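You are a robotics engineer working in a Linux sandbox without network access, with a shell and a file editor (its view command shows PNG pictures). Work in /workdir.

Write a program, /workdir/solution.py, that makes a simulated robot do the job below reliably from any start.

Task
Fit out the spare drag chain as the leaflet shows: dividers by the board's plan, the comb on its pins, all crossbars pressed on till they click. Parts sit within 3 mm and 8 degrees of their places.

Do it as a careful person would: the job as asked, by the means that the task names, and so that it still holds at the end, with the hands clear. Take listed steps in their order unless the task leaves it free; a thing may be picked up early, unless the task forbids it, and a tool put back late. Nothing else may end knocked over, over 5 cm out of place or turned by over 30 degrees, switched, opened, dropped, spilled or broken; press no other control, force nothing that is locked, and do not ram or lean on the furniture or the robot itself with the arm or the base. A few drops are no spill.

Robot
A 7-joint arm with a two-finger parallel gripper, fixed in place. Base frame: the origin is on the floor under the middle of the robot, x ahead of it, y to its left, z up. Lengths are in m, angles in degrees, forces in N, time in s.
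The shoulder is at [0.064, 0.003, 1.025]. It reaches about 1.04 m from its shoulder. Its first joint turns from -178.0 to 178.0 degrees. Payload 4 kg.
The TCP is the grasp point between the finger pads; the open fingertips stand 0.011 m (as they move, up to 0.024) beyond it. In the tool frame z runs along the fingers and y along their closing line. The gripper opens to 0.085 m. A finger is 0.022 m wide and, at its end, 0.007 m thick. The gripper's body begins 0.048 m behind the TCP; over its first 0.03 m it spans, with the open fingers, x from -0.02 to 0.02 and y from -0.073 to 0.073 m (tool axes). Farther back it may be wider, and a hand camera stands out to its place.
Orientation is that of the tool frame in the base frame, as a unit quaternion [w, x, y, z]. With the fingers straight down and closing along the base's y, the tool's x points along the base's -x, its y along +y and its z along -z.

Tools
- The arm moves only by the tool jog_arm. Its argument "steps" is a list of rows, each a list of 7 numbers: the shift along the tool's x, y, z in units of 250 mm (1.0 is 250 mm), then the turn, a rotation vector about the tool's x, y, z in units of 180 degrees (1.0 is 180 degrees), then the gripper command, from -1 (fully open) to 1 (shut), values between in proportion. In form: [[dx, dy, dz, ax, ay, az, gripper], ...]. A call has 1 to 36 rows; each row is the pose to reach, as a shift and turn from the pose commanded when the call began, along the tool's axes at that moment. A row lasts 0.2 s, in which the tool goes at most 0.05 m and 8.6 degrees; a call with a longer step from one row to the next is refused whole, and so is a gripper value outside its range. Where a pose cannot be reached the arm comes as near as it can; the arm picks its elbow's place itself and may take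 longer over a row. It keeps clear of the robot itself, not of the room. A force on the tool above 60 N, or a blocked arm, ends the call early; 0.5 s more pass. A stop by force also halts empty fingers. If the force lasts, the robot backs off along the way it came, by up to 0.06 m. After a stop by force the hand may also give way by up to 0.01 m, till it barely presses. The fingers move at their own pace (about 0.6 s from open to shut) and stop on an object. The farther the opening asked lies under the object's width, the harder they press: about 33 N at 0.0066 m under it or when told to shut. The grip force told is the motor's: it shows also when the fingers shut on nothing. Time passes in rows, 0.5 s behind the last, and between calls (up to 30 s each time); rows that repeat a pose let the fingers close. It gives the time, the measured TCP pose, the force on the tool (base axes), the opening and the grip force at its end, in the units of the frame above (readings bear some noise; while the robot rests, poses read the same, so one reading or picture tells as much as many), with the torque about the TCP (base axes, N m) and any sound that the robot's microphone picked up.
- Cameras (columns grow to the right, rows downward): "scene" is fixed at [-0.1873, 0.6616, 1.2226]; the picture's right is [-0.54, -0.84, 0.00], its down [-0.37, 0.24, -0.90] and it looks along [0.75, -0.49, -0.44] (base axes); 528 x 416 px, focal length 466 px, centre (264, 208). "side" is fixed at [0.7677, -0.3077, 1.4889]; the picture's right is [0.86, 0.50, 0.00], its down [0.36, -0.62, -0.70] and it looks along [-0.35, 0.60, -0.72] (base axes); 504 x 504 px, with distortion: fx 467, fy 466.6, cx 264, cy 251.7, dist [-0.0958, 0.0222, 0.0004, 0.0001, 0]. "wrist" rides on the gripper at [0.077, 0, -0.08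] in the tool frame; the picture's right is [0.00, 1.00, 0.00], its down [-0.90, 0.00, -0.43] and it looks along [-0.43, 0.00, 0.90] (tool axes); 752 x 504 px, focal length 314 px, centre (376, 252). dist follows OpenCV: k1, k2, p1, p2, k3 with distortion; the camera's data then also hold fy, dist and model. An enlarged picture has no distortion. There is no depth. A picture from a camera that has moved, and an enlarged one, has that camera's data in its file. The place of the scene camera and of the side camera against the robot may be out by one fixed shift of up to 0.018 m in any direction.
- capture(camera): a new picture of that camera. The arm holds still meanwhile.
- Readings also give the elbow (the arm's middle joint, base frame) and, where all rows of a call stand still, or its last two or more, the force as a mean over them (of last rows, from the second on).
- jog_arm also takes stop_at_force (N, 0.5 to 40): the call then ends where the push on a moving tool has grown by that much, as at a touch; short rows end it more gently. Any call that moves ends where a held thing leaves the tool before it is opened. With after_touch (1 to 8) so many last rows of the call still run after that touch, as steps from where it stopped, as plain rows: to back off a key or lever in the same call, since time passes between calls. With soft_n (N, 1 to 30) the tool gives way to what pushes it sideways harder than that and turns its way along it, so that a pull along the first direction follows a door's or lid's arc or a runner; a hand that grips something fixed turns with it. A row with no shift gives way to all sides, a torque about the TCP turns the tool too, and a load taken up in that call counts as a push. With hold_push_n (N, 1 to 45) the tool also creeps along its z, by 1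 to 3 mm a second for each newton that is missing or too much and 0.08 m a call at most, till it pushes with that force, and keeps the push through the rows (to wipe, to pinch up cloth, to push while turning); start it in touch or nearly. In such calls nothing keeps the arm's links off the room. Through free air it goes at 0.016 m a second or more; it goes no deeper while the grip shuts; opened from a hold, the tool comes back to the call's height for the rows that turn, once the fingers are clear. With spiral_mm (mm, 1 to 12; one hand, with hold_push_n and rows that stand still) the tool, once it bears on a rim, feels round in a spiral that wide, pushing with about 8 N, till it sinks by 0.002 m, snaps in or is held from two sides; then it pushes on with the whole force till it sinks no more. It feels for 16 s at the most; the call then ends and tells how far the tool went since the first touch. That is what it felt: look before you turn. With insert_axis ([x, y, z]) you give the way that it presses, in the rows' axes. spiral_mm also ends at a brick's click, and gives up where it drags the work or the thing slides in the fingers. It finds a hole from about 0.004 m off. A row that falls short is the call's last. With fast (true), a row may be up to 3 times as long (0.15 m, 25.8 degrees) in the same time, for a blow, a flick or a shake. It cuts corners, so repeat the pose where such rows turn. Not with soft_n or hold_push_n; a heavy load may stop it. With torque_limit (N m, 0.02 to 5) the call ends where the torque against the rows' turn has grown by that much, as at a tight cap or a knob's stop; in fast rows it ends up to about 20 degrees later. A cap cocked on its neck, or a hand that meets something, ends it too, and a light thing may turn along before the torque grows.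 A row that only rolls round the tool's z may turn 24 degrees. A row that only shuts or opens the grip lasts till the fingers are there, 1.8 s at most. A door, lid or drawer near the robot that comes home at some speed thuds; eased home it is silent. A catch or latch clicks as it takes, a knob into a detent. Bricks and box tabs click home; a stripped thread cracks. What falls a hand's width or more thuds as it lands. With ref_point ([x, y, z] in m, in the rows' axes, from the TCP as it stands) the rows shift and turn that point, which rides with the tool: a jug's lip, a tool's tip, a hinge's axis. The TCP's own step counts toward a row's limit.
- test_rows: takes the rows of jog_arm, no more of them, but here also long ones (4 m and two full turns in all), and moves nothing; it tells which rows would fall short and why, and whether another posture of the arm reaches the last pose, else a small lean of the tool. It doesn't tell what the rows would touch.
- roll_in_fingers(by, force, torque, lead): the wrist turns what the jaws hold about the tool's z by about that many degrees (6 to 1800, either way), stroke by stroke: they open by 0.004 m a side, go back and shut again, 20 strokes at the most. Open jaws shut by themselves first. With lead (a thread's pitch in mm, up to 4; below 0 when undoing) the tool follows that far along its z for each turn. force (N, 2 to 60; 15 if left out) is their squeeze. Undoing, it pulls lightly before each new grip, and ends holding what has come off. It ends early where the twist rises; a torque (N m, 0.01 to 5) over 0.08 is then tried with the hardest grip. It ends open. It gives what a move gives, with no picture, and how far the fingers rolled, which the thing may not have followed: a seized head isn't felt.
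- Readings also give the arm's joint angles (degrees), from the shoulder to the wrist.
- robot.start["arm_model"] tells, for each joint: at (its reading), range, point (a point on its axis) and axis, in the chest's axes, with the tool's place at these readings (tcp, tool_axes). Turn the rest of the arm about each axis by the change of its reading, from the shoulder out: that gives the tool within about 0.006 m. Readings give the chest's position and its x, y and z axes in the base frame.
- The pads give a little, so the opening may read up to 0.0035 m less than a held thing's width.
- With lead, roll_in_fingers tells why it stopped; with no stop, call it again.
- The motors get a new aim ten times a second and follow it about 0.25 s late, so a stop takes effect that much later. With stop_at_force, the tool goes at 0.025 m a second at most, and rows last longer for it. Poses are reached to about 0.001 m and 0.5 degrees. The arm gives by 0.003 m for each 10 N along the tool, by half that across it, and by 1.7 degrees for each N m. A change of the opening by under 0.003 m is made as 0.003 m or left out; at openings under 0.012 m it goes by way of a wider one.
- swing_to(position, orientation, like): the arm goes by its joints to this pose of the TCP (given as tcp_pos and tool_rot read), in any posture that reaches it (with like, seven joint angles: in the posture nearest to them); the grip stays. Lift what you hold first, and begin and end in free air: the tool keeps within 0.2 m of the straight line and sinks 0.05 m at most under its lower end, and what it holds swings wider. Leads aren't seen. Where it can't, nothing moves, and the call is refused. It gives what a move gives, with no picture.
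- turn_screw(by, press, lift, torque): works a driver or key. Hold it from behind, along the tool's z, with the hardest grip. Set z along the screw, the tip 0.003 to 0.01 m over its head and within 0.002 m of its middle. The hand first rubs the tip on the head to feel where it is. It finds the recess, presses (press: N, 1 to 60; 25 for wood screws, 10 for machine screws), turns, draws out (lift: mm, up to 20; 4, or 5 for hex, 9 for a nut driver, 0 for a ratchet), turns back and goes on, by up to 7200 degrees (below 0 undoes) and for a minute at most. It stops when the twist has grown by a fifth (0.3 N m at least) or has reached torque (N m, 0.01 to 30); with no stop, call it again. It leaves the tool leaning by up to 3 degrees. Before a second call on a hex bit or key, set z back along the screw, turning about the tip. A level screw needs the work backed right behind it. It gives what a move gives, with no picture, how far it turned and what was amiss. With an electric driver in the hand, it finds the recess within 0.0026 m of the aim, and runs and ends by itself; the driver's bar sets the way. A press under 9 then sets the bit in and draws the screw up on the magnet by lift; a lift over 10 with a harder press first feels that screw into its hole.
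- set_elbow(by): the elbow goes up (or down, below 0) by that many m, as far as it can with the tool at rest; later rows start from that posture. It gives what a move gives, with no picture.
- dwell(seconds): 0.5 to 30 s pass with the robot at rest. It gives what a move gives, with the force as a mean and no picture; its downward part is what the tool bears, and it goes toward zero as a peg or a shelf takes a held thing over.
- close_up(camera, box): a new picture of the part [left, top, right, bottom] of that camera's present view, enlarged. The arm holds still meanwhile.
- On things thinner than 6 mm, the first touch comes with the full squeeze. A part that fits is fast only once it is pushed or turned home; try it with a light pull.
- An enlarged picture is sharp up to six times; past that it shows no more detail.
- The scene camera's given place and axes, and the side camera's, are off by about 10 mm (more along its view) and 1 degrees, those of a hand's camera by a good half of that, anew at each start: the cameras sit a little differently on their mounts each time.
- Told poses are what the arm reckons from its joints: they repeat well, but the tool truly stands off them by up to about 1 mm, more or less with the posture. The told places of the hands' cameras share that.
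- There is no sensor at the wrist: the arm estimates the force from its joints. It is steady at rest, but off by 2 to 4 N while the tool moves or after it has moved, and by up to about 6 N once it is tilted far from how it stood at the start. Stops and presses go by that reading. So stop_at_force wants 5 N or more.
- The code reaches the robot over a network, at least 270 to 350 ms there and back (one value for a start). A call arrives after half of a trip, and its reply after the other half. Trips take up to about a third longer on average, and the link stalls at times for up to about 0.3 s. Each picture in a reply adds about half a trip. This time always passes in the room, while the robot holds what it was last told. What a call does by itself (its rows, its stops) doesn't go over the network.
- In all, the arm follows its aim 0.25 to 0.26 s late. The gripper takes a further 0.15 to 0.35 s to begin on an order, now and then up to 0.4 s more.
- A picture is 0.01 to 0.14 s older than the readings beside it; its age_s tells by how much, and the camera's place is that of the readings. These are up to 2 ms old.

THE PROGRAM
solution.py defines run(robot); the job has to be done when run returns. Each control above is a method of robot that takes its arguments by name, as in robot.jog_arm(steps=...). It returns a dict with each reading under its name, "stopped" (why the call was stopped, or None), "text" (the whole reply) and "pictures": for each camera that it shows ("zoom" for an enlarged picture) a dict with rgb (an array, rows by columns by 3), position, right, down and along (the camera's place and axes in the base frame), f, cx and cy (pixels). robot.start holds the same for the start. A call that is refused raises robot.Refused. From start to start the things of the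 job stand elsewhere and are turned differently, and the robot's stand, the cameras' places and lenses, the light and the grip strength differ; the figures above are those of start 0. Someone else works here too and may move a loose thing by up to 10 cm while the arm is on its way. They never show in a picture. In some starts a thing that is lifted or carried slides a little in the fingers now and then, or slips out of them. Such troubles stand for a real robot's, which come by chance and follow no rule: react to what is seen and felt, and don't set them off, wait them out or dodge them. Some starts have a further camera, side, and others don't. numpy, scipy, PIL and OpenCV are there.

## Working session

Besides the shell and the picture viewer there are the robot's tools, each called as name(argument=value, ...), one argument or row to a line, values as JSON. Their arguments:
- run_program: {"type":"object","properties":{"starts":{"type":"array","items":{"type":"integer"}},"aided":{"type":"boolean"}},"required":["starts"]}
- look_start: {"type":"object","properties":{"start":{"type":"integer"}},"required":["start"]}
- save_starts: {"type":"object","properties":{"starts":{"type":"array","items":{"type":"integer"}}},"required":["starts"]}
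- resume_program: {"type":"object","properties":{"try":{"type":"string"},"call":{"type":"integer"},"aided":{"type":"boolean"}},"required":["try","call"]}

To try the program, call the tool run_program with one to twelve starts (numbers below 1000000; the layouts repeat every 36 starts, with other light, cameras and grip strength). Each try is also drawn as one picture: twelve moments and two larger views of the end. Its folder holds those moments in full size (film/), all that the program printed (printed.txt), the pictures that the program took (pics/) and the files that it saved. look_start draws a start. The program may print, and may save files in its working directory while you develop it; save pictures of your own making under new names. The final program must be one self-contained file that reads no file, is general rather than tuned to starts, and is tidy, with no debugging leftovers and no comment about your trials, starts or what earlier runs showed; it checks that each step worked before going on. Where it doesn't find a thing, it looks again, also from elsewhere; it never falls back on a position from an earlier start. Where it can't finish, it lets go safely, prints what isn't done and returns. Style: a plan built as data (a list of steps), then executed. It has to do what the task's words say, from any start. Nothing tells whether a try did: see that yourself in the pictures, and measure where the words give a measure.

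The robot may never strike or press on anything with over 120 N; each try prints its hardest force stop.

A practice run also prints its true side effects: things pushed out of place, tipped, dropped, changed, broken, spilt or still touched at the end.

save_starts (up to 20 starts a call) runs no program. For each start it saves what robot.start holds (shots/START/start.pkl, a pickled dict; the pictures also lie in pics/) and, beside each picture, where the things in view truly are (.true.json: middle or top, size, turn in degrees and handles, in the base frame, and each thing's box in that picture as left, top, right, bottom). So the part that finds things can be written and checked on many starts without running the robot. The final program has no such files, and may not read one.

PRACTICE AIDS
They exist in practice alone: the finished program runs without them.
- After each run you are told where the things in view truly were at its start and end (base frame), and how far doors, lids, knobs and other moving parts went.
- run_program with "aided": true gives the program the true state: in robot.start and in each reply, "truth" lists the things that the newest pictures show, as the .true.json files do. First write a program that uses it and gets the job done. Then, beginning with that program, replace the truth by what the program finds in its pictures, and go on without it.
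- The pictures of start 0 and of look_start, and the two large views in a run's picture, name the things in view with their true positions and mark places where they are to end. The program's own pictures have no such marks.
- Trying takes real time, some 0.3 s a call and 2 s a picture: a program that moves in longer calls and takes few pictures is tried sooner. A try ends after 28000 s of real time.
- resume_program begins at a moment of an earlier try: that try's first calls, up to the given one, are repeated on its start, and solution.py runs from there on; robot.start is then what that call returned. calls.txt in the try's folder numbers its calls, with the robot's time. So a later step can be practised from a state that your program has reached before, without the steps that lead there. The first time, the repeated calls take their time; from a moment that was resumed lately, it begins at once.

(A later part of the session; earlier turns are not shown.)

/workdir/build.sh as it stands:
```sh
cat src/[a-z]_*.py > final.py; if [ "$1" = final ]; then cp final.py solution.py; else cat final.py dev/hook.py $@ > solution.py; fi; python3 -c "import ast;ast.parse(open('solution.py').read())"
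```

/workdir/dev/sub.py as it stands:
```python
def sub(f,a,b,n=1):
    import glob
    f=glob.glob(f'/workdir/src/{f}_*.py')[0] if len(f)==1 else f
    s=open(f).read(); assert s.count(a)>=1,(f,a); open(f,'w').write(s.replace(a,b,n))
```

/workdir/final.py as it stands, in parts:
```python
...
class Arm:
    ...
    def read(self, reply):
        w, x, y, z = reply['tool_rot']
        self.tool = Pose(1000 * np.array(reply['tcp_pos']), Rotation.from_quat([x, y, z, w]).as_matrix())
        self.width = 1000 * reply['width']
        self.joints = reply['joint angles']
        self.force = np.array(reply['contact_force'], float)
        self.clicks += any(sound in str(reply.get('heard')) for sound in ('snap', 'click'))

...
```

```bash
cd /workdir && cat src/j_job* src/z_run*; cat dev/hook.py dev/drop.py dev/dropbar.py dev/rec.py
```

```text
# ---------------------------------------------------------------- handling the parts

MAX_MOVES = 16              # for one seat
MAX_PRESS = 34.0            # N
FEEL_ROUND = ((0, 0), (0, 1.8), (0, -1.8), (1.8, 0), (-1.8, 0), (0, 0), (0, 3.6), (0, -3.6))


def way_out(tool):
    """Upward, in the plane of the pads."""
    return unit(UP - tool.R[2, 1] * tool.R[:, 1])


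class Job(Planner):
    """The steps of the job. Each one checks its result and raises Trouble if it cannot get it."""

    def __init__(self, robot):
        super().__init__(robot)
        self.clicks_at_pick = 0

    # -- single moves

    def pick(self, part, move):
        arm, kind, grasp = self.arm, part.kind, move.grasp
        tool, height = part.pose @ grasp.askew @ grasp.tool, 2 * kind.height(part.pose.R)
        above = tool.shifted((height + 22) * way_out(tool))
        arm.opening = grasp.opening
        self.travel(above)
        view = self.picture(part.pose.p, kind.half[0] + 15)
        pose, merit = fit_pose(kind, part.pose, [view], self.clutter(part), (1, 1, 0.3, 0.5, 0.5, 1), (2.5, 1.5))
        if merit < 0.3:
            raise Trouble(f'the {kind.name} is no longer where it was')
        shift = (pose.p - part.pose.p) * (1, 1, 0)
        tool = tool.shifted(shift)
        arm.settle_at(tool.shifted((height + 3) * way_out(tool)), 15.0)
        deeper = 0.0 if height > 6 else 3.0 if lean_of(tool) < 12 else 1.2    # right down beside a flat divider
        arm.go(tool.shifted(-deeper * UP), 5.0, stop_at_force=9)
        reached = np.linalg.norm(arm.tool.p - tool.p) < 2.5 + deeper and arm.tool.p[2] < tool.p[2] + 2.5 - deeper / 2
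        if reached:
            arm.set_opening(0.0)
        if not reached or not max(2.0, grasp.width - 3.6) < arm.width < grasp.width + 3.5:
            arm.set_opening(grasp.opening)
            arm.go(above, 15.0)
            part.misses.append(tool)
            raise Trouble(f'the fingers did not get hold of the {kind.name}')
        if deeper:
            tool = tool.shifted((arm.tool.p[2] - tool.p[2]) * UP)
        self.held, self.grasp = part, replace(grasp, tool=(part.pose.shifted(shift) @ grasp.askew).inv() @ tool)
        self.clicks_at_pick = arm.clicks
        self.move(arm.aim.shifted(22 * UP), 8.0)

    def measure_slide(self):
        """See whether the part, which is held upright, has slid down in the fingers.

        One picture cannot tell a small slide from an error of the outline; the push takes that up."""
        part, believed = self.held, self.arm.tool @ self.grasp.tool.inv()
        view = self.picture(believed.p, part.kind.half[0] + 14)
        slack = (0.7, 0.7, 20, 0.3, 0.3, 0.3)
        pose, _ = fit_pose(part.kind, believed, [view], self.clutter(part), slack, (8, 5, 3, 2))
        slide = believed.p[2] - pose.p[2]
        if slide > 2.8:
            self.grasp = replace(self.grasp, tool=believed.shifted((1 - slide) * UP).inv() @ self.arm.tool)

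    def release(self):
        arm, part = self.arm, self.held
        arm.follow([arm.tool])
        part.pose, self.held = arm.tool @ self.grasp.tool.inv(), None
        arm.set_opening(self.grasp.release)
        arm.go(arm.aim.shifted(40 * way_out(arm.tool)), 12.0)

    def place(self, seat, goal):
        """Lower the held part into the seat, feeling round if it lands on the rim, and let go.

        It is in when it reaches the seat's height, or has sunk well below where it touched before."""
        arm, part, rim = self.arm, self.held, 0.0
        self.travel((goal @ self.grasp.tool).shifted((seat.depth + 14 if seat.depth else 35) * UP))
        for offset in FEEL_ROUND:
            if seat.depth:
                self.measure_slide()
            tool = (goal @ self.grasp.tool).shifted(self.kit.R @ vec(*offset, 0))
            if seat.depth and abs(arm.width - self.grasp.width) > 4:
                raise Trouble(f'the {part.kind.name} has turned in the fingers')
            clear = arm.settle_at(tool.shifted((seat.depth + 4) * UP), 5.0, stop_at_force=12)
            self.check_hold()
            if clear:
                self.move(tool.shifted(-3.5 * UP), 2.0, pushing=True, stop_at_force=9)
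            if not seat.depth or arm.tool.p[2] < tool.p[2] + np.clip(rim - 0.7 * seat.depth - tool.p[2], 3.0, 8.0):
                part.moves = 1 if part.stray else part.moves + 1
                part.stray, part.laid_out, part.misses, part.drags = False, seat.pose.R[2, 2] > 0.8, [], 0
                return self.release()
            rim = max(rim, arm.tool.p[2])
            self.move(tool.shifted((seat.depth + 14) * UP), 10.0)
        raise Trouble(f'the {part.kind.name} does not go into its place')

    def drag(self, part, tool, shift):
        """Press lightly on the part with the shut fingertips and draw it along."""
        arm = self.arm
        arm.opening = 0.0
        self.travel(tool.shifted(45 * UP))
        if arm.settle_at(tool.shifted(4 * UP), 8.0, stop_at_force=9):
            arm.go(tool.shifted(-6 * UP), 1.5, pushing=True, stop_at_force=7)
            pressed = Pose((*tool.p[:2], arm.tool.p[2] - 2.5), tool.R)
            arm.go(pressed, 1.5, pushing=True)
            arm.go(pressed.shifted(shift), 4.0, pushing=True, stop_at_force=18)
        arm.go(arm.aim.shifted(50 * UP), 10.0)
        part.pose, part.stray, part.drags = part.pose.shifted(shift), True, part.drags + 1

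    def stand_in_holder(self):
        self.move(self.arm.aim.shifted(25 * UP), 10.0)
        if self.held.kind is DIVIDER:
            goals = [(seat, self.kit @ seat.pose @ way) for seat in self.free_holders(self.held) for way in DIVIDER.ways]
            for seat, goal in sorted(goals, key=lambda option: self.effort(option[1] @ self.grasp.tool))[:1]:
                tool, width = goal @ self.grasp.tool, self.grasp.width
                if lean_of(tool) < MAX_LEAN and self.clearance(tool, self.obstacles(), width, width) > 0:
                    self.place(seat, goal)

    def lay_on_board(self):
        part, pose = self.held, self.arm.tool @ self.grasp.tool.inv()
        tool = self.arm.tool.shifted(self.kit((*self.free_patches(part)[0], part.kind.height(pose.R))) - pose.p)
        self.travel(tool.shifted(25 * UP))
        self.move(tool.shifted(-10 * UP), 4.0, pushing=True, stop_at_force=8)
        self.release()

    def set_down(self):
        """Empty the hand gently: a divider goes into a free holder if it can, all else onto the board."""
        part = self.held
        for way in (self.stand_in_holder, self.lay_on_board, self.release):
            if self.held:
                with suppress(Trouble):
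                    way()
                part.stray = True

    def fetch(self, seat):
        """The loose part that is to go into the seat, freshly measured."""
        kind = seat.kind
        for attempt in range(4):
            if attempt:
                self.follow_board()
                self.search(kind)
            part = self.choose_part(seat)
            if part and self.inspect(part):
                return part
            if part:
                self.loose.remove(part)
        raise Trouble(f'no loose {kind.name} is to be seen')

    def sits_in(self, part, seat):
        """A divider that leans by a few degrees goes on tipping, so it is held to a closer limit."""
        goal = self.kit @ seat.pose
        angle = min(misalignment(part.pose, goal @ way) for way in part.kind.ways)
        return np.linalg.norm(part.pose.p - goal.p) < 2.5 and angle < (4.5 if part.kind is DIVIDER else 6.5)

    def is_seen_in(self, seat):
        part, goal = self.fitted[seat], self.kit @ seat.pose
        part.pose = goal
        views = self.two_views(part, part.kind.half[0] + 15)
        part.pose, merit = fit_pose(part.kind, goal, views, self.clutter(part), (3, 3, 3, 5, 5, 5), (4, 3, 2, 1.2))
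        return merit > 0.5 and self.sits_in(part, seat)

    def confirm(self, seat):
        """Look at the part in this seat; unless it sits right, it counts as loose again."""
        if seat in self.fitted and not self.is_seen_in(seat):
            self.fitted[seat].stray = True
            self.loose.append(self.fitted.pop(seat))
        return seat in self.fitted

    def count_in(self, part, seat):
        self.loose.remove(part)
        self.fitted[seat], part.stray = part, False

    def bring(self, part, seat):
        """Make one move with the part toward the seat, or make room for that."""
        move = self.choose_move(part, seat)
        if not move.grasp or len(part.misses) >= 3:
            return self.make_room(part)
        self.pick(part, move)
        self.place(move.seat, move.goal)
        if move.seat is seat:
            self.count_in(part, seat)

    def lay_aside(self, part):
        """Move a part that is in the way; if it was fitted, its seat is filled again afterwards."""
        if not self.inspect(part):
            raise Trouble(f'the {part.kind.name} is no longer where it was')
        here = self.kit.inv()(part.pose.p)
        move = self.choose_detour(part, [(seat, cost) for seat, cost in self.resting_places(part)
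                                         if np.linalg.norm(seat.pose.p - here) > 45])
        if not move.grasp:
            raise Trouble(f'the {part.kind.name} that is in the way cannot be gripped')
        for seat in [seat for seat in self.fitted if self.fitted[seat] is part]:
            self.loose.append(self.fitted.pop(seat))
            self.suspects.append(seat)
        self.pick(part, move)
        self.place(move.seat, move.goal)

    def make_room(self, part):
        """Draw a part out of a tight corner, or else lay its neighbour aside."""
        part.misses = []
        drag = part.drags < 2 and self.choose_drag(part)
        if drag:
            return self.drag(part, *drag)
        part.drags, neighbour = 0, self.choose_neighbour(part)
        if not neighbour:
            raise Trouble(f'the {part.kind.name} cannot be gripped where it lies')
        self.lay_aside(neighbour)

    def press_on(self, bar):
        """Push a crossbar down with the shut fingertips, harder step by step; gives whether it clicked."""
        arm = self.arm
        top = bar.pose.p + (CROSSBAR.half[2] + tip_reach(0)) * UP
        tools = [Pose(top, self.kit.R @ turn('z', yaw) @ DOWN) for yaw in (0, 90, 180, 270)]
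        tool = min((tool for tool in tools if self.clearance(tool, Solids([]), 0, 0) > 0), default=tools[3],
                   key=lambda tool: self.effort(tool) + abs(arm.heading(tool) - arm.heading(arm.aim)) / 200)
        arm.opening = 0.0
        self.travel(tool.shifted(15 * UP))
        arm.settle_at(tool.shifted(4 * UP), 10.0)
        at_rest = arm.force[2]
        for depth in np.arange(8.0, 27.0, 2.5):
            if arm.clicks > self.clicks_at_pick or arm.force[2] - at_rest > MAX_PRESS:
                break
            arm.go(tool.shifted(-depth * UP), 3.0, pushing=True)
        arm.go(tool.shifted(25 * UP), 8.0)
        return arm.clicks > self.clicks_at_pick

    # -- the steps

    def get_bearings(self):
        """Find the board, the leaflet and the parts; gives the cells of the plan that take a divider."""
        hints = [spot_kit(View(picture), vec(300, 0, BENCH_HEIGHT), 750)
                 for picture in self.robot.start['pictures'].values()]
        score, hint = max(hints, key=lambda hint: hint[0])
        close, wide = self.locate_board(self.arm.bearing(hint((40, -80, 0)) if score > 0.5 else self.arm.tool.p))
        self.loose = [Part(DIVIDER, self.kit @ seat.pose, laid_out=True) for seat in HOLDER_SEATS]
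        for kind in (COMB, CROSSBAR):
            self.survey(kind, wide)
        self.locate_leaflet()
        for _ in range(4):
            cells = read_cells(close, self.kit)
            if marked_cells(cells):
                return marked_cells(cells)
            self.uncover([cell for cell in CELLS if cells[cell] is None])
            close, _ = self.label_views()
        raise Trouble("the board's plan cannot be read")

    def uncover(self, cells):
        """Lay aside the part that hides these cells of the plan."""
        points = self.kit([(CELL_U[link], CELL_V[row], 0) for link, row in cells] or [(0, 0, 0)])
        part = min(self.loose, key=lambda part: solids_of([part]).gap(points))
        if cells and solids_of([part]).gap(points) < 10:
            with suppress(Trouble):
                self.lay_aside(part)
            self.set_down()

    def fit(self, seat):
        """See to it that a part sits right in the seat. After a mishap, what it covers is looked at again."""
        reason = f'the {seat.kind.name} will not sit right'
        covered = [other for other in self.fitted if seat.kind is CROSSBAR and other.kind is DIVIDER
                   and other.pose.p[0] == seat.pose.p[0]]
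        for _ in range(MAX_MOVES):
            if self.confirm(seat):
                return
            part = self.fetch(seat)
            if self.sits_in(part, seat):
                return self.count_in(part, seat)
            if self.suspects and not self.is_in_chain(part):
                suspects, self.suspects = self.suspects, []
                for suspect in dict.fromkeys(suspects):
                    self.fit(suspect)
                continue
            try:
                self.bring(part, seat)
            except Trouble as trouble:
                reason = trouble
                print(f'Trying again: {trouble}.')
                part.failures += 1
                self.suspects += covered if part.stray else []
                self.set_down()
                self.follow_board()
        if not self.confirm(seat):
            raise Trouble(reason)

    def press(self, seat):
        """Press the crossbar in this seat till it clicks; if it will not, lay it in afresh."""
        for _ in range(3):
            bar = self.fitted[seat]
            if self.press_on(bar):
                return
            print('Trying again: the crossbar did not click.')
            self.follow_board()
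            self.loose.append(self.fitted.pop(seat))
            bar.stray = True
            with suppress(Trouble):
                if self.inspect(bar):
                    self.bring(bar, seat)
            self.set_down()
            self.fit(seat)
        raise Trouble('the crossbar does not click')

    def check(self, seat):
        if not self.is_seen_in(seat):
            self.follow_board()
            if not self.is_seen_in(seat):
                raise Trouble(f'a {seat.kind.name} is not seen to be in its place')

    def finish(self):
        """Leave the hand empty and well above the work."""
        with suppress(self.robot.Refused):
            self.set_down()
        self.rise(self.kit.p[2] + 180 if self.kit else SEARCH_HEIGHT)


# ---------------------------------------------------------------- the plan

@dataclass
class Step:
    text: str
    action: object
    seat: Seat


def make_plan(cells):
    """The leaflet's steps, in its order, for the cells that the board's plan marks."""
    dividers = {(link, row): f"divider in link {link + 1}, {('near', 'far')[row]} slot" for link, row in cells}
    plan = [Step(text, Job.fit, SLOT_SEATS[cell]) for cell, text in dividers.items()]
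    plan.append(Step('comb on its pins', Job.fit, COMB_SEAT))
    for link, seat in enumerate(NOTCH_SEATS):
        plan += [Step(f'{text}, checked before it is covered', Job.fit, SLOT_SEATS[cell])
                 for cell, text in dividers.items() if cell[0] == link]
        plan.append(Step(f'crossbar laid on link {link + 1}', Job.fit, seat))
        plan.append(Step(f'crossbar of link {link + 1} pressed till it clicks', Job.press, seat))
    plan.append(Step('comb checked', Job.fit, COMB_SEAT))
    plan += [Step(f'crossbar of link {link + 1} checked', Job.check, seat) for link, seat in enumerate(NOTCH_SEATS)]
    return plan


def run(robot):
    job, plan = Job(robot), None
    try:
        plan = make_plan(job.get_bearings())
        while plan:
            plan[0].action(job, plan[0].seat)
            plan.pop(0)
        print('The drag chain is fitted out.')
    except (Trouble, robot.Refused) as trouble:
        print(f'Stopped: {trouble}. Not done:', '; '.join(step.text for step in plan) if plan else 'everything')
    job.finish()


# ======== development logging (not part of the final program)
import pickle as _pk, time as _tm, traceback as _tb
_LOG = open('log.txt', 'w'); _JL = open('joints.txt', 'w'); _VIEWS = []; _J = [None]; _T = [0.0]; _N = [0]; _TRUTH = []
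np.set_printoptions(suppress=True, linewidth=200, precision=2)
def _log(*a): print(f'[{_N[0]} {_T[0]:.0f}s]', *a, file=_LOG, flush=True)
def _d(pose):
    j = _J[0]; q = j.kit.inv() @ pose if j and j.kit else pose
    return f'{q.p.round(1)} yaw {azimuth(q.R[:,0]):.1f} pitch {np.degrees(np.arcsin(np.clip(q.R[2,0],-1,1))):.1f} roll {azimuth(q.R[2,::-1]):.1f}'
def _tr(kind, p):
    c = [t for t in _TRUTH if kind.name in t['name']]
    if not c: return ''
    t = min(c, key=lambda t: np.linalg.norm(1000 * np.array(t['centre']) - p)); k = _J[0].kit
    return f" |true-est {((1000*np.array(t['centre'])-p)@k.R).round(1)} yaw {wrap(t['yaw']-azimuth(k.R[:,0])):.0f} tilt {t['tilt']}"
class _Robot:
    def __init__(s, r): s._r = r; s.start = r.start; s.Refused = r.Refused
    def __getattr__(s, n):
        f = getattr(s._r, n)
        def g(**k):
            o = f(**k); _N[0] += 1; _T[0] = o.get('time_s', _T[0]); s.last = o
            if 'truth' in o and n == 'close_up': _TRUTH[:] = o['truth']
            if o.get('stopped') or 'out of reach' in o['text'] or o.get('heard'):
                _log('  !', n, o.get('stopped'), 'REACH' if 'out of reach' in o['text'] else '', o.get('heard'), 'F', np.round(o.get('contact_force'), 1), 'w', o.get('width'), 'J', np.round(o.get('joint angles')))
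            if 'joint angles' in o and n != 'close_up': print(_N[0], n, np.round(o['joint angles']).astype(int), np.round(o['tcp_pos'], 3), np.round(o['elbow'], 2), file=_JL, flush=True)
            return o
        return g
def _wrap(owner, name, after=None, before=None):
    f = getattr(owner, name) if owner else globals()[name]
    def g(*a, **k):
        m = before(*a, **k) if before else None
        r = f(*a, **k)
        if after: after(r, m, *a, **k)
        return r
    setattr(owner, name, g) if owner else globals().__setitem__(name, g)
def _pp(p): return (p.p, p.R)
def _pic(v, m, j, *a, **k):
    v.n = _N[0]
    _VIEWS.append(dict(n=_N[0], tool=_pp(j.arm.tool), width=j.arm.width, mount=_pp(j.mount), kit=j.kit and _pp(j.kit), truth=list(_TRUTH)))
_CALLS = []
def _fit(r, m, kind, guess, views, clutter, *a):
    _CALLS.append(dict(kind=kind.name, guess=_pp(guess), views=[v.n for v in views], solids=[(_pp(p), h) for p, h in clutter.solids.boxes], twins=[(_pp(p), h) for p, h in clutter.twins.boxes], args=a, pose=_pp(r[0]), merit=r[1], by=_tb.extract_stack()[-3].name))
    if _CALLS[-1]['by'] in ('pick', 'measure_slide', 'is_seen_in'):
        q = guess.inv() @ r[0]
        _log('   ', _CALLS[-1]['by'], kind.name, q.p.round(1), rotvec_of(q.R).round(1), f'merit {r[1]:.2f}', _tr(kind, r[0].p))
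_wrap(Bench, 'picture', _pic); _wrap(None, 'fit_pose', _fit)
_wrap(None, 'fit_labels', lambda r, m, *a: _log('labels', r[0].p.round(1), round(azimuth(r[0].R[:, 0]), 2), r[1].p.round(1), rotvec_of(r[1].R), np.round(r[2], 2)))
_wrap(None, 'read_cells', lambda r, m, *a: _log('cells', ''.join({True: 'Y', False: '.', None: '?'}[v] for v in r.values())))
_wrap(Bench, 'survey', lambda r, m, j, kind, v, **k: [_log('  survey', len(v), p.kind.name, _d(p.pose), _tr(p.kind, p.pose.p)) for p in j.loose if p not in m], lambda j, *a, **k: list(j.loose))
_wrap(Bench, 'inspect', lambda r, m, j, p: _log('inspect', r, p.kind.name, _d(p.pose), np.array([c['merit'] for c in _CALLS[m:]]), _tr(p.kind, p.pose.p)), lambda *a: len(_CALLS))
def _cg(r, m, j, p, seat):
    if not r.grasp: return _log(f'    grasp cost NONE cpu {_tm.process_time() - m:.1f}')
    g, goal = r.grasp, r.goal; a, b = p.pose @ g.askew @ g.tool, goal @ g.tool
    _log(f'    grasp cost {r.cost:.1f} w {g.width}/{g.opening} pad {pad_area(p.kind, g)} skew {misalignment(g.askew, Pose()):.0f} lean {lean_of(a):.0f}/{lean_of(b):.0f} head {j.arm.heading(a):.0f}/{j.arm.heading(b):.0f} strain {j.arm.strain(a):.1f}/{j.arm.strain(b):.1f} to {_d(goal)} cpu {_tm.process_time() - m:.1f}')
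_wrap(Job, 'choose_move', _cg, lambda *a: _tm.process_time())
_wrap(Job, 'lay_aside', None, lambda j, p: _log('    ASIDE', p.kind.name, _d(p.pose)))
_wrap(Job, 'drag', None, lambda j, p, tool, shift: _log('    DRAG at', _d(tool @ Pose((0, 0, tip_reach(0)))), 'by', (shift @ j.kit.R).round()))
_wrap(Job, 'pick', lambda r, m, j, *a: _log('    picked w', j.arm.width, 'J', np.round(j.robot.last['joint angles'])))
_wrap(Arm, 'set_opening', lambda r, m, arm, o: o == 0 and _log('    shut', round(arm.width, 1), _d(arm.tool @ Pose((0, 0, tip_reach(max(arm.width, 0)))))))
def _go(r, m, arm, goal, *a, **k):
    if k.get('pushing'): _log('    push: over aim', ((arm.tool.p - goal.p) @ _J[0].kit.R).round(1), 'F', (arm.force @ _J[0].kit.R).round(1))
_wrap(Arm, 'go', _go)
_wrap(Job, '__init__', lambda r, m, j, *a: _J.__setitem__(0, j))
_wrap(Trouble, '__init__', lambda r, m, t, *a: _log('TROUBLE', *a))
_wrap(None, 'spot_leaflet', lambda r, m, v, kit: _log('leaflet', round(r[0], 2), r[1].p.round(), round(azimuth(r[1].R[:, 0]), 1), _d(r[1])))
_wrap(None, 'ribs_seen', lambda r, m, *a: _log('    ribs', r and round(r, 1)))
for _n in ('fit', 'press'): _wrap(Job, _n, None, lambda j, seat, _n=_n: _log('STEP', _n, seat.kind.name, seat.pose.p.round()))
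_run = run
def run(robot):
    try: _run(_Robot(robot))
    finally:
        _log('end cpu', round(_tm.process_time()))
        _pk.dump((_VIEWS, _CALLS), open('dev.pkl', 'wb'))

# ---- dev only: let go of parts on the way, to practise the recovery
_RNG = np.random.default_rng(); _ARM = [False]; _DROPS = [0]
_P = dict(divider=0.0, comb=0.0, crossbar=0.0); _MAXD = 6; _UPTO = None
def _armed(r, m, j, part, move):
    _ARM[0] = _DROPS[0] < _MAXD and part.failures == 0 and move.seat.depth > 0 and move.seat not in HOLDER_SEATS and not any(p.stray and p is not part for p in j.loose) and _RNG.random() < _P[part.kind.name]
_wrap(Job, 'pick', _armed)
_follow = Arm.follow
def _f(arm, poses, pushing=False, **o):
    if not (_ARM[0] and _J[0].held and len(poses) > 5): return _follow(arm, poses, pushing, **o)
    _ARM[0] = False; _DROPS[0] += 1
    k = int(_RNG.integers(1, min(len(poses) - 2, 25))); chunk = poses[:k + 4]
    steps = [arm.aim.inv() @ p for p in chunk]; g = float(np.clip(1 - 2 * (arm.width + 8) / 85, -1, 1))
    rows = [[*(s.p / 250).tolist(), *(rotvec_of(s.R) / 180).tolist(), 1.0 if i < k else g] for i, s in enumerate(steps)]
    arm.read(arm.robot.jog_arm(steps=rows)); arm.aim = arm.tool
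    _follow(arm, [arm.tool.shifted(z * UP) for z in (15, 30, 30)]) if False else None
    arm.opening = arm.width; _follow(arm, [arm.tool.shifted(15 * UP), arm.tool.shifted(30 * UP)])
    arm.set_opening(0.0); _log('FORCED DROP row', k, 'of', len(poses), _d(arm.tool))
    return False
Arm.follow = _f
_mp = make_plan
def make_plan(cells): return _UPTO(_mp(cells)) if _UPTO else _mp(cells)
_P['comb'] = 0.9; _P['crossbar'] = 0.6; _MAXD = 5
import sys,glob,re
for d in sorted(sum((glob.glob(f'runs/{a}_start*') or glob.glob(f'runs/{a}') for a in sys.argv[1:]),[])):
    print('==',d); on=False
    for l in open(d+'/log.txt'):
        l=l.rstrip()
        if 'STEP' in l: on=False
        if 'TROUBLE' in l or 'FORCED' in l or 'inspect False' in l or 'DRAG' in l: on=True
        if on and re.search('TROUBLE|FORCED|DRAG|ASIDE|inspect|grasp cost|survey|REACH|is_seen',l) and 'slipped' not in l or 'end cpu' in l:
            l=re.sub(r'\s+',' ',l); l=re.sub(r' \[[\d. ]+\] \|',' |',l); l=re.sub(r' strain.*? to',' to',l); l=re.sub(r' cpu [\d.]+$','',l) if 'end' not in l else l
            l=re.sub(r'(\d)\.\d?(?=[ \]])',r'\1',l) if 'merit' not in l else l
            print(l[:150])
```

```bash
cd /workdir && awk -F'[][ ]' '$2>=80 && $2<=175' runs/028_start8/log.txt | cut -c1-190; cat dev/dropdiv.py
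```

```text
[80 184s]   ! jog_arm stopped in row 6: the force on the tool changed by as much as was asked; the commanded pose now lies on the row's line, as far along as the tool got  None F [ 0.9 -0.7 
[80 184s]     push: over aim [-0.3  0.   8.8] F [1.1 0.1 3.4]
[82 186s]     measure_slide divider [ 0.  -1.   1.8] [ 0.   0.  -0.1] merit 0.77  |true-est [ 2.7  0.4 -2.5] yaw 179 tilt 2
[86 193s]   ! jog_arm stopped in row 7: the force on the tool changed by as much as was asked; the commanded pose now lies on the row's line, as far along as the tool got  None F [1.8 0.4 1.
[86 193s]     push: over aim [-0.2  0.1  8.7] F [1.  1.6 1.7]
[88 194s]     measure_slide divider [ 0.  -1.3  1.9] [ 0.   0.  -0.1] merit 0.78  |true-est [ 3.5  0.8 -2.2] yaw 179 tilt 2
[92 201s]   ! jog_arm stopped in row 7: the force on the tool changed by as much as was asked; the commanded pose now lies on the row's line, as far along as the tool got  None F [ 1.2 -1.2 
[92 201s]     push: over aim [0.2 0.2 8.6] F [1.7 0.  1.8]
[94 203s]     measure_slide divider [ 0.  -0.8  2.1] [ 0.1  0.  -0.1] merit 0.76  |true-est [ 4.1  0.5 -2.3] yaw 179 tilt 2
[96 207s]   ! jog_arm stopped in row 7: the force on the tool changed by as much as was asked; the commanded pose now lies on the row's line, as far along as the tool got  None F [ 0.8 -1.4 
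[96 207s]     push: over aim [0.  0.2 9.3] F [ 1.6 -0.4  1.5]
[98 208s]     measure_slide divider [ 0.  -1.1  1.8] [ 0.   0.  -0.1] merit 0.81  |true-est [ 2.9  0.4 -2. ] yaw 179 tilt 3
[102 215s]   ! jog_arm stopped in row 6: the force on the tool changed by as much as was asked; the commanded pose now lies on the row's line, as far along as the tool got  None F [ 1.2 -0.5
[102 215s]     push: over aim [-0.6  0.1  9.4] F [1.2 0.5 2.2]
[103 217s] TROUBLE the divider does not go into its place
[107 227s]     measure_slide divider [0.1 0.1 2.3] [ 0.1  0.  -0.1] merit 0.67  |true-est [-4.4 -0.8 -1.8] yaw 0 tilt 2
[111 234s]   ! jog_arm stopped in row 9: the force on the tool changed by as much as was asked; the commanded pose now lies on the row's line, as far along as the tool got  None F [1.6 0.4 0
[111 234s]     push: over aim [0.6 0.9 8.9] F [0.8 1.4 0. ]
[113 236s]     measure_slide divider [0.  0.7 2.2] [ 0.1  0.  -0. ] merit 0.81  |true-est [-4.  -0.8 -2.4] yaw 0 tilt 3
[117 243s]   ! jog_arm stopped in row 7: the force on the tool changed by as much as was asked; the commanded pose now lies on the row's line, as far along as the tool got  None F [ 2.1 -0.6
[117 243s]     push: over aim [ 0.1  1.  10.3] F [1.9 1.1 0.8]
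[119 244s]     measure_slide divider [0.1 0.3 2.3] [ 0.1  0.  -0.1] merit 0.63  |true-est [-4.5 -0.  -2.3] yaw 0 tilt 3
[121 249s]   ! jog_arm stopped in row 7: the force on the tool changed by as much as was asked; the commanded pose now lies on the row's line, as far along as the tool got  None F [3.6 0.7 0
[121 249s]     push: over aim [-0.2  0.8 10.3] F [2.  3.  0.1]
[123 250s]     measure_slide divider [0.1 0.7 2. ] [ 0.1  0.  -0. ] merit 0.81  |true-est [-4.1 -0.3 -2. ] yaw 1 tilt 3
[127 257s]   ! jog_arm stopped in row 8: the force on the tool changed by as much as was asked; the commanded pose now lies on the row's line, as far along as the tool got  None F [ 1.6  0.5
[127 257s]     push: over aim [-0.   1.4  9.3] F [ 0.8  1.5 -0.9]
[129 259s]     measure_slide divider [0.1 0.2 2.7] [ 0.1  0.  -0. ] merit 0.60  |true-est [-4.6 -0.6 -2. ] yaw 0 tilt 3
[133 266s]   ! jog_arm stopped in row 8: the force on the tool changed by as much as was asked; the commanded pose now lies on the row's line, as far along as the tool got  None F [ 1.3  0.4
[133 266s]     push: over aim [0.8 0.2 9.1] F [ 0.6  1.2 -1.3]
[135 267s]     measure_slide divider [0.1 0.6 2.1] [ 0.1  0.  -0. ] merit 0.77  |true-est [-4.3 -0.4 -2. ] yaw 1 tilt 3
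[137 272s]   ! jog_arm stopped in row 7: the force on the tool changed by as much as was asked; the commanded pose now lies on the row's line, as far along as the tool got  None F [ 2.2  0.5
[137 272s]     push: over aim [0.2 0.5 9. ] F [ 1.2  1.9 -0.6]
[139 273s]     measure_slide divider [0.  0.8 2.1] [ 0.1  0.  -0. ] merit 0.76  |true-est [-4.  -0.5 -2.3] yaw 1 tilt 4
[143 280s]   ! jog_arm stopped in row 8: the force on the tool changed by as much as was asked; the commanded pose now lies on the row's line, as far along as the tool got  None F [ 2.2 -1.3
[143 280s]     push: over aim [ 0.8  1.  10.3] F [ 2.5  0.6 -0.7]
[145 282s]     measure_slide divider [0.  0.9 2. ] [ 0.1  0.  -0. ] merit 0.77  |true-est [-3.6 -0.3 -2.3] yaw 0 tilt 4
[149 288s]   ! jog_arm stopped in row 7: the force on the tool changed by as much as was asked; the commanded pose now lies on the row's line, as far along as the tool got  None F [ 2.4 -0.7
[149 288s]     push: over aim [ 0.7  0.3 10. ] F [2.2 1.2 2.7]
[150 290s] TROUBLE the divider does not go into its place
[152 296s]   ! jog_arm stopped in row 9: the force on the tool changed by as much as was asked; the commanded pose now lies on the row's line, as far along as the tool got  None F [ 2.  -0.6
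[152 296s]     push: over aim [0.2 0.2 9.8] F [1.8 1.  2.1]
[157 304s] labels [389.4 374.7 749.8] -45.07 [ 1.8 -0.8 -2.7] [-0.14 -0.54 -0.04] [0.96]
[161 313s] inspect True divider [-215.5   89.7   15.9] yaw -0.4 pitch -0.0 roll -0.0 [0.96 0.96 0.24 0.55]  |true-est [ 0.5  0.2 -1.4] yaw 0 tilt 0
[161 313s]     grasp cost 0.0 w 4.0/20 pad 462 skew 0 lean 0/0 head 67/75 strain 0.0/0.0 to [-109.1   29.    29.7] yaw -0.0 pitch 0.0 roll 0.0 cpu 0.2
[163 320s]     pick divider [0.1 0.2 0. ] [-0.  0.  0.] merit 0.88  |true-est [ 0.4 -0.  -1.5] yaw 0 tilt 0
[169 330s]     shut 3.9 [-215.4   89.8   10.6] yaw 179.8 pitch -0.1 roll 179.9
[170 332s]     picked w 3.9 J [ 59.  60. -22.  58.  21.  66.  55.]
[172 334s]     measure_slide divider [ 0.  -0.7  0. ] [ 0.1 -0.  -0.1] merit 0.71  |true-est [-0.1  0.3 -1.6] yaw 0 tilt 0
_P['divider'] = 0.8; _MAXD = 5; _UPTO = lambda p: p[:6]
```

```bash
cd /workdir && awk -F'[][ ]' '$2>=28 && $2<=80' runs/028_start8/log.txt | sed 's/the force on the tool changed.*got//' | cut -c1-200
```

```text
[33 96s]     shut 3.9 [-265.7   90.    10.9] yaw -180.0 pitch 0.1 roll -180.0
[34 98s]     picked w 3.9 J [ 61.  64. -31.  50.  29.  72.  49.]
[37 103s]     shut 0.0 [-108.7   28.9   74.5] yaw -180.0 pitch -0.3 roll -179.9
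[37 103s] FORCED DROP row 5 of 9 [-108.8   29.    98. ] yaw -180.0 pitch -0.3 roll -179.9
[37 103s] TROUBLE a divider slipped out of the fingers
[39 106s] labels [388.9 373.8 749.7] -45.07 [ 1.8 -0.8 -2.8] [-0.1  -0.64 -0.07] [0.98]
[47 123s] inspect True divider [-123.7   30.3   34.5] yaw 142.9 pitch -90.0 roll -36.3 [0.72 0.71 0.17 0.84 0.38 0.18 0.33 0.7  0.41 0.85 0.89 0.8  0.29 0.89 0.8  0.1  0.89 0.74 0.06 0.89]  |true-est 
[47 123s]     grasp cost 8.5 w 4.0/20 pad 110 skew 0 lean 60/30 head -110/73 strain 0.6/0.0 to [-109.1   29.    29.7] yaw -0.0 pitch 0.0 roll 0.0 cpu 3.4
[49 135s]     pick divider [0.2 0.  0.1] [ 0.1 -0.   0.4] merit 0.98  |true-est [-0.6  0.3 -2.8] yaw -115 tilt 90
[54 144s]     shut 3.9 [-132.3   30.4   40.2] yaw -0.6 pitch 60.0 roll -180.0
[55 145s]     picked w 3.9 J [  94.   80.   34.   37.   15.  102. -123.]
[58 153s]     measure_slide divider [ 0.  -0.7  1.8] [ 0.1  0.  -0.1] merit 0.70  |true-est [ 3.2  0.9 -2.6] yaw 179 tilt 1
[62 160s]   ! jog_arm stopped in row 6:   None F [ 0.7 -0.2  1.8] w 0.0039 J [ 70.  58. -12.  67.  36.  78.  42.]
[62 160s]     push: over aim [-0.3  0.5  9.3] F [0.6 0.4 1.8]
[64 161s]     measure_slide divider [ 0.  -0.9  2. ] [0.1 0.  0. ] merit 0.73  |true-est [ 3.2  0.7 -2. ] yaw -180 tilt 1
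[68 168s]   ! jog_arm stopped in row 7:   None F [ 0.4 -0.6 -0.9] w 0.0039 J [ 70.  58. -12.  66.  36.  78.  42.]
[68 168s]     push: over aim [-0.9  0.2  8.9] F [ 0.7 -0.1 -0.9]
[70 170s]     measure_slide divider [ 0.  -1.3  1.4] [ 0.   0.  -0.1] merit 0.78  |true-est [ 3.3  0.2 -2.6] yaw -180 tilt 1
[74 176s]   ! jog_arm stopped in row 6:   None F [ 1.4 -0.9  2.7] w 0.0039 J [ 70.  58. -12.  67.  36.  78.  42.]
[74 176s]     push: over aim [0.1 0.6 9.4] F [1.6 0.4 2.7]
[76 178s]     measure_slide divider [ 0.  -0.9  2.1] [ 0.   0.  -0.1] merit 0.80  |true-est [ 3.   0.8 -2.6] yaw 179 tilt 1
[80 184s]   ! jog_arm stopped in row 6:   None F [ 0.9 -0.7  3.4] w 0.0039 J [ 70.  57. -12.  67.  36.  78.  42.]
[80 184s]     push: over aim [-0.3  0.   8.8] F [1.1 0.1 3.4]
```

```bash
cd /workdir && python3 - <<'E'
exec(open('dev/sub.py').read())
sub('j', "(0, 0), (0, 3.6), (0, -3.6))", "(0, 0), (0, 3.6), (0, -3.6), (3.6, 0), (-3.6, 0))")
E
sh build.sh dev/drop.py dev/dropbar.py
```

```text
(no output)
```

run_program(
  starts=[1,2,5,6],
  aided=true,
)

```text
start 1: the program ran to its end; ended at 1385 s after 711 calls; force stops 0; side effects: none; picture: runs/029_start1/film.png
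truly, at the start (base frame, m): yellow divider middle [0.371, 0.52, 0.764], turned -45.0 degrees; yellow divider middle [0.336, 0.555, 0.764], turned -45.0 degrees; yellow divider middle [0.311, 0.46, 0.764], turned -45.0 degrees; yellow divider middle [0.276, 0.495, 0.764], turned -45.0 degrees; yellow divider middle [0.251, 0.4, 0.764], turned -45.0 degrees; yellow divider middle [0.216, 0.435, 0.764], turned -45.0 degrees; strain relief comb middle [0.297, 0.239, 0.76], turned 100.0 degrees; blue crossbar middle [0.654, 0.209, 0.754], turned -45.0 degrees; blue crossbar middle [0.682, 0.18, 0.754], turned -45.0 degrees; blue crossbar middle [0.741, 0.174, 0.754], turned 122.0 degrees; blue crossbar middle [0.482, 0.089, 0.754], turned -118.0 degrees; blue crossbar middle [0.54, 0.028, 0.754], turned -50.0 degrees; blue crossbar middle [0.639, 0.003, 0.75], turned 67.0 degrees; spare drag chain middle [0.488, 0.332, 0.775], turned -45.0 degrees; chain kit board middle [0.46, 0.304, 0.748], turned -45.0 degrees; green bead box middle [0.237, 0.767, 0.751], turned -45.0 degrees
truly, at the end (base frame, m): yellow divider middle [0.48, 0.355, 0.778], turned -45.0 degrees; yellow divider middle [0.403, 0.402, 0.778], turned -45.0 degrees; yellow divider middle [0.557, 0.247, 0.778], turned -45.0 degrees; yellow divider middle [0.495, 0.309, 0.778], turned -45.0 degrees; yellow divider middle [0.418, 0.417, 0.778], turned -45.0 degrees; yellow divider middle [0.573, 0.264, 0.778], turned -45.0 degrees; strain relief comb middle [0.383, 0.438, 0.778], turned 136.0 degrees; blue crossbar middle [0.503, 0.317, 0.801], turned -45.0 degrees; blue crossbar middle [0.534, 0.286, 0.801], turned -45.0 degrees; blue crossbar middle [0.565, 0.255, 0.801], turned 135.0 degrees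; blue crossbar middle [0.411, 0.41, 0.801], turned -45.0 degrees; blue crossbar middle [0.442, 0.379, 0.801], turned -45.0 degrees; blue crossbar middle [0.473, 0.348, 0.801], turned 135.0 degrees; spare drag chain middle [0.488, 0.333, 0.775], turned -45.0 degrees; chain kit board middle [0.46, 0.304, 0.748], turned -45.0 degrees; chain leaflet middle [0.627, 0.602, 0.873], turned -37.0 degrees
Trying again: a comb slipped out of the fingers.
Trying again: a crossbar slipped out of the fingers.
Trying again: a crossbar slipped out of the fingers.
The drag chain is fitted out.

start 2: the program ran to its end; ended at 1251 s after 640 calls; force stops 0; side effects: none; picture: runs/029_start2/film.png
truly, at the start (base frame, m): yellow divider middle [0.301, 0.661, 0.764], turned -45.0 degrees; yellow divider middle [0.265, 0.696, 0.764], turned -45.0 degrees; yellow divider middle [0.24, 0.601, 0.764], turned -45.0 degrees; yellow divider middle [0.205, 0.636, 0.764], turned -45.0 degrees; yellow divider middle [0.18, 0.541, 0.764], turned -45.0 degrees; yellow divider middle [0.145, 0.576, 0.764], turned -45.0 degrees; strain relief comb middle [0.252, 0.38, 0.762], turned 14.0 degrees; blue crossbar middle [0.583, 0.35, 0.754], turned -45.0 degrees; blue crossbar middle [0.612, 0.322, 0.754], turned -45.0 degrees; blue crossbar middle [0.67, 0.272, 0.752], turned 91.0 degrees; blue crossbar middle [0.438, 0.274, 0.754], turned -151.0 degrees; blue crossbar middle [0.443, 0.181, 0.754], turned 47.0 degrees; blue crossbar middle [0.506, 0.139, 0.754], turned -59.0 degrees; spare drag chain middle [0.417, 0.474, 0.775], turned -45.0 degrees; chain kit board middle [0.389, 0.445, 0.748], turned -45.0 degrees; green hose plug middle [0.75, 0.248, 0.747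], turned -45.0 degrees
truly, at the end (base frame, m): yellow divider middle [0.41, 0.497, 0.778], turned -46.0 degrees; yellow divider middle [0.332, 0.543, 0.778], turned -45.0 degrees; yellow divider middle [0.486, 0.389, 0.778], turned -45.0 degrees; yellow divider middle [0.425, 0.451, 0.778], turned -45.0 degrees; yellow divider middle [0.348, 0.559, 0.778], turned -45.0 degrees; yellow divider middle [0.503, 0.405, 0.778], turned -45.0 degrees; strain relief comb middle [0.312, 0.579, 0.778], turned -45.0 degrees; blue crossbar middle [0.402, 0.489, 0.801], turned -44.0 degrees; blue crossbar middle [0.433, 0.459, 0.801], turned -46.0 degrees; blue crossbar middle [0.464, 0.428, 0.801], turned 135.0 degrees; blue crossbar middle [0.34, 0.551, 0.801], turned -45.0 degrees; blue crossbar middle [0.494, 0.397, 0.801], turned -45.0 degrees; blue crossbar middle [0.371, 0.52, 0.801], turned -45.0 degrees; spare drag chain middle [0.417, 0.474, 0.775], turned -45.0 degrees; chain kit board middle [0.389, 0.446, 0.748], turned -45.0 degrees; chain leaflet middle [0.675, 0.631, 0.873], turned -48.0 degrees
Trying again: a comb slipped out of the fingers.
Trying again: a crossbar slipped out of the fingers.
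Trying again: a crossbar slipped out of the fingers.
Trying again: a crossbar slipped out of the fingers.
Trying again: the crossbar is no longer where it was.
The drag chain is fitted out.

start 5: the program ran to its end; ended at 1424 s after 687 calls; force stops 0; side effects: none; picture: runs/029_start5/film.png
truly, at the start (base frame, m): yellow divider middle [0.407, 0.626, 0.764], turned -45.0 degrees; yellow divider middle [0.371, 0.661, 0.764], turned -45.0 degrees; yellow divider middle [0.346, 0.566, 0.764], turned -45.0 degrees; yellow divider middle [0.311, 0.601, 0.764], turned -45.0 degrees; yellow divider middle [0.286, 0.506, 0.764], turned -45.0 degrees; yellow divider middle [0.251, 0.541, 0.764], turned -45.0 degrees; strain relief comb middle [0.293, 0.38, 0.759], turned -23.0 degrees; blue crossbar middle [0.689, 0.315, 0.754], turned -45.0 degrees; blue crossbar middle [0.718, 0.286, 0.754], turned -45.0 degrees; blue crossbar middle [0.753, 0.154, 0.745], turned -139.0 degrees; blue crossbar middle [0.549, 0.26, 0.754], turned -58.0 degrees; blue crossbar middle [0.626, 0.194, 0.754], turned -45.0 degrees; blue crossbar middle [0.583, 0.102, 0.753], turned -76.0 degrees
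truly, at the end (base frame, m): yellow divider middle [0.516, 0.462, 0.778], turned -45.0 degrees; yellow divider middle [0.438, 0.507, 0.778], turned -45.0 degrees; yellow divider middle [0.593, 0.354, 0.778], turned -45.0 degrees; yellow divider middle [0.531, 0.415, 0.778], turned -45.0 degrees; yellow divider middle [0.454, 0.524, 0.778], turned -45.0 degrees; yellow divider middle [0.608, 0.369, 0.778], turned -46.0 degrees; strain relief comb middle [0.418, 0.543, 0.778], turned -45.0 degrees; blue crossbar middle [0.689, 0.315, 0.754], turned -45.0 degrees; blue crossbar middle [0.718, 0.286, 0.754], turned -45.0 degrees; blue crossbar middle [0.753, 0.154, 0.745], turned -139.0 degrees; blue crossbar middle [0.343, 0.442, 0.757], turned -135.0 degrees; blue crossbar middle [0.626, 0.195, 0.754], turned -45.0 degrees; blue crossbar middle [0.446, 0.516, 0.801], turned 135.0 degrees; chain kit board middle [0.495, 0.41, 0.748], turned -45.0 degrees; spare drag chain middle [0.523, 0.438, 0.775], turned -45.0 degrees; chain leaflet middle [0.7, 0.61, 0.873], turned -47.0 degrees
Trying again: a comb slipped out of the fingers.
Trying again: a crossbar slipped out of the fingers.
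Trying again: a crossbar slipped out of the fingers.
Stopped: a crossbar slipped out of the fingers. Not done: crossbar laid on link 2; crossbar of link 2 pressed till it clicks; divider in link 3, far slot, checked before it is covered; crossbar laid on link 3; crossbar of link 3 pressed till it clicks; divider in link 4, near slot, checked before it is covered; crossbar laid on link 4; crossbar of link 4 pressed till it clicks; crossbar laid on link 5; crossbar of link 5 pressed till it clicks; divider in link 6, near slot, checked before it is covered; divider in link 6, far slot, checked before it is covered; crossbar laid on link 6; crossbar of link 6 pressed till it clicks; comb checked; crossbar of link 1 checked; crossbar of link 2 checked; crossbar of link 3 checked; crossbar of link 4 checked; crossbar of link 5 checked; crossbar of link 6 checked

start 6: the program ran to its end; ended at 1061 s after 543 calls; force stops 0; side effects: none; picture: runs/029_start6/film.png
truly, at the start (base frame, m): yellow divider middle [0.23, 0.661, 0.764], turned -45.0 degrees; yellow divider middle [0.194, 0.696, 0.764], turned -45.0 degrees; yellow divider middle [0.17, 0.601, 0.764], turned -45.0 degrees; yellow divider middle [0.134, 0.636, 0.764], turned -45.0 degrees; yellow divider middle [0.11, 0.541, 0.764], turned -45.0 degrees; yellow divider middle [0.074, 0.576, 0.764], turned -45.0 degrees; strain relief comb middle [0.158, 0.499, 0.762], turned -59.0 degrees; blue crossbar middle [0.547, 0.422, 0.754], turned -17.0 degrees; blue crossbar middle [0.552, 0.314, 0.754], turned -179.0 degrees; blue crossbar middle [0.642, 0.262, 0.745], turned -4.0 degrees; blue crossbar middle [0.384, 0.25, 0.754], turned -112.0 degrees; blue crossbar middle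 [0.449, 0.23, 0.754], turned -45.0 degrees; blue crossbar middle [0.547, 0.185, 0.75], turned 36.0 degrees; chain kit board middle [0.318, 0.445, 0.748], turned -45.0 degrees; spare drag chain middle [0.346, 0.474, 0.775], turned -45.0 degrees
truly, at the end (base frame, m): yellow divider middle [0.34, 0.497, 0.778], turned -45.0 degrees; yellow divider middle [0.262, 0.544, 0.778], turned -45.0 degrees; yellow divider middle [0.416, 0.389, 0.778], turned -45.0 degrees; yellow divider middle [0.355, 0.451, 0.778], turned -45.0 degrees; yellow divider middle [0.278, 0.559, 0.778], turned -45.0 degrees; yellow divider middle [0.432, 0.404, 0.778], turned -45.0 degrees; strain relief comb middle [0.242, 0.579, 0.778], turned -45.0 degrees; blue crossbar middle [0.424, 0.397, 0.801], turned -45.0 degrees; blue crossbar middle [0.362, 0.459, 0.801], turned 135.0 degrees; blue crossbar middle [0.393, 0.428, 0.801], turned 135.0 degrees; blue crossbar middle [0.27, 0.551, 0.801], turned 135.0 degrees; blue crossbar middle [0.3, 0.52, 0.801], turned -45.0 degrees; blue crossbar middle [0.331, 0.489, 0.801], turned 135.0 degrees; spare drag chain middle [0.347, 0.474, 0.775], turned -45.0 degrees; chain kit board middle [0.318, 0.446, 0.748], turned -45.0 degrees; chain leaflet middle [0.556, 0.691, 0.873], turned -53.0 degrees
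Trying again: a crossbar slipped out of the fingers.
Trying again: a crossbar slipped out of the fingers.
The drag chain is fitted out.
```

```bash
cd /workdir && python3 dev/rec.py 029_start5 | cut -c1-170
```

```text
== runs/029_start5
[212 418s] FORCED DROP row 6 of 11 [-149 41 107] yaw 90 pitch -4 roll -179.9
[222 439s] inspect True comb [-143 -39 20] yaw 85 pitch 13 roll 0 |true-est [-0 0 -1 ] yaw -4 tilt 14
[222 439s] grasp cost 0 w 16.0/32 pad 397 skew 0 lean 9/5 head -17/-12 to [-149 40 29] yaw 90 pitch 0 roll 0.0
[244 483s] is_seen_in comb [-0.5 -0.3 0.2] [ 0.9 -0.1 0.2] merit 0.88 |true-est [0.3 0.6 0. ] yaw 0 tilt 0
[266 526s] FORCED DROP row 1 of 16 [ 204 -120 128] yaw 63 pitch 10 roll -170.2
[278 550s] inspect True crossbar [ 266 -160 7] yaw 55 pitch 9 roll -83 |true-est [ 0 0 -1] yaw -90 tilt 83
[362 718s] FORCED DROP row 6 of 12 [-65 39 127] yaw 90 pitch 0 roll -179.8
[372 736s] inspect True crossbar [ 18 -74 5] yaw 99 pitch 0 roll 180 |true-est [-0 0 -0] yaw 10 tilt 180
[372 736s] grasp cost 28 w 76.0/85 pad 82 skew 0 lean 20/45 head 103/-103 to [-125 -85 9] yaw -90 pitch 0 roll -115.0
[395 787s] inspect True crossbar [-128 -85 9 ] yaw 90 pitch 0 roll -90 |true-est [ 0 1 -0] yaw -89 tilt 90
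[395 787s] grasp cost 12 w 76.0/85 pad 94 skew 0 lean 40/25 head -103/18 to [-125 -85 7] yaw -150 pitch 0 roll -25.0
[414 830s] inspect True crossbar [-125 -83 5] yaw 29 pitch 0 roll -180 |true-est [-0 0 -0] yaw -61 tilt 180
[414 830s] grasp cost 28 w 76.0/85 pad 82 skew 0 lean 20/45 head 17/-103 to [-125 -85 9] yaw -90 pitch 0 roll -115.0
[437 878s] inspect True crossbar [-129 -85 9] yaw 90 pitch -0 roll -90 |true-est [ 1 0 -0] yaw -91 tilt 90
[437 878s] grasp cost 11 w 76.0/85 pad 102 skew 0 lean 40/25 head -103/18 to [-125 -85 7] yaw -150 pitch 0 roll -25.0
[457 923s] inspect True crossbar [-126 -84 5] yaw 29 pitch 0 roll -180 |true-est [-0 0 -0] yaw -60 tilt 180
[457 923s] grasp cost 28 w 76.0/85 pad 82 skew 0 lean 20/45 head 17/-103 to [-125 -85 9] yaw -90 pitch 0 roll -115.0
[478 970s] inspect True crossbar [-129 -85 9] yaw 90 pitch 0 roll -90 |true-est [ 0 1 -0] yaw -91 tilt 90
[478 970s] grasp cost 11 w 76.0/85 pad 102 skew 0 lean 40/25 head -103/18 to [-125 -85 7] yaw -150 pitch 0 roll -25.0
[497 1015s] inspect True crossbar [-126 -83 5] yaw 29 pitch -0 roll -180 |true-est [-0 1 -0] yaw -60 tilt 180
[497 1015s] grasp cost 28 w 76.0/85 pad 82 skew 0 lean 20/45 head 18/-103 to [-125 -85 9] yaw -90 pitch 0 roll -115.0
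[520 1064s] inspect True crossbar [-129 -85 9] yaw 89 pitch -0 roll -90 |true-est [ 0 0 -1] yaw -95 tilt 90
[520 1064s] grasp cost 11 w 76.0/85 pad 102 skew 0 lean 40/25 head -103/18 to [-125 -85 7] yaw -150 pitch 0 roll -25.0
[540 1108s] inspect True crossbar [-126 -83 5] yaw 29 pitch -0 roll -180 |true-est [-0 0 -0] yaw -60 tilt 180
[540 1108s] grasp cost 28 w 76.0/85 pad 82 skew 0 lean 20/45 head 18/-103 to [-125 -85 9] yaw -90 pitch 0 roll -115.0
[561 1154s] inspect True crossbar [-129 -85 9 ] yaw 90 pitch -0 roll -90 |true-est [ 0 1 -0] yaw -90 tilt 90
[561 1154s] grasp cost 12 w 76.0/85 pad 94 skew 0 lean 40/25 head -103/18 to [-125 -85 7] yaw -150 pitch 0 roll -25.0
[582 1199s] inspect True crossbar [-126 -83 5] yaw 29 pitch 0 roll -180 |true-est [ 0 0 -0] yaw -60 tilt 180
[582 1199s] grasp cost 28 w 76.0/85 pad 82 skew 0 lean 20/45 head 18/-103 to [-125 -85 9] yaw -90 pitch 0 roll -115.0
[605 1247s] inspect True crossbar [-129 -85 9] yaw 89 pitch 0 roll -90 |true-est [ 0 0 -1] yaw -91 tilt 90
[605 1247s] grasp cost 11 w 76.0/85 pad 102 skew 0 lean 40/25 head -103/18 to [-125 -85 7] yaw -150 pitch 0 roll -25.0
[626 1292s] inspect True crossbar [-125 -83 5] yaw 30 pitch 0 roll -180 |true-est [ 0 0 -0] yaw -60 tilt 180
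[626 1292s] grasp cost 28 w 76.0/85 pad 82 skew 0 lean 20/45 head 18/-103 to [-125 -85 9] yaw -90 pitch 0 roll -115.0
[648 1338s] inspect True crossbar [-129 -85 9] yaw 90 pitch -0 roll -90 |true-est [ 1 1 -1] yaw -90 tilt 90
[648 1338s] grasp cost 11 w 76.0/85 pad 102 skew 0 lean 40/25 head -103/18 to [-125 -85 7] yaw -150 pitch 0 roll -25.0
[669 1383s] inspect True crossbar [-126 -83 5] yaw 30 pitch 0 roll -180 |true-est [-0 0 0] yaw -60 tilt 180
[669 1383s] grasp cost 28 w 76.0/85 pad 82 skew 0 lean 20/45 head 18/-103 to [-125 -85 9] yaw -90 pitch 0 roll -115.0
[687 1424s] end cpu 127
```

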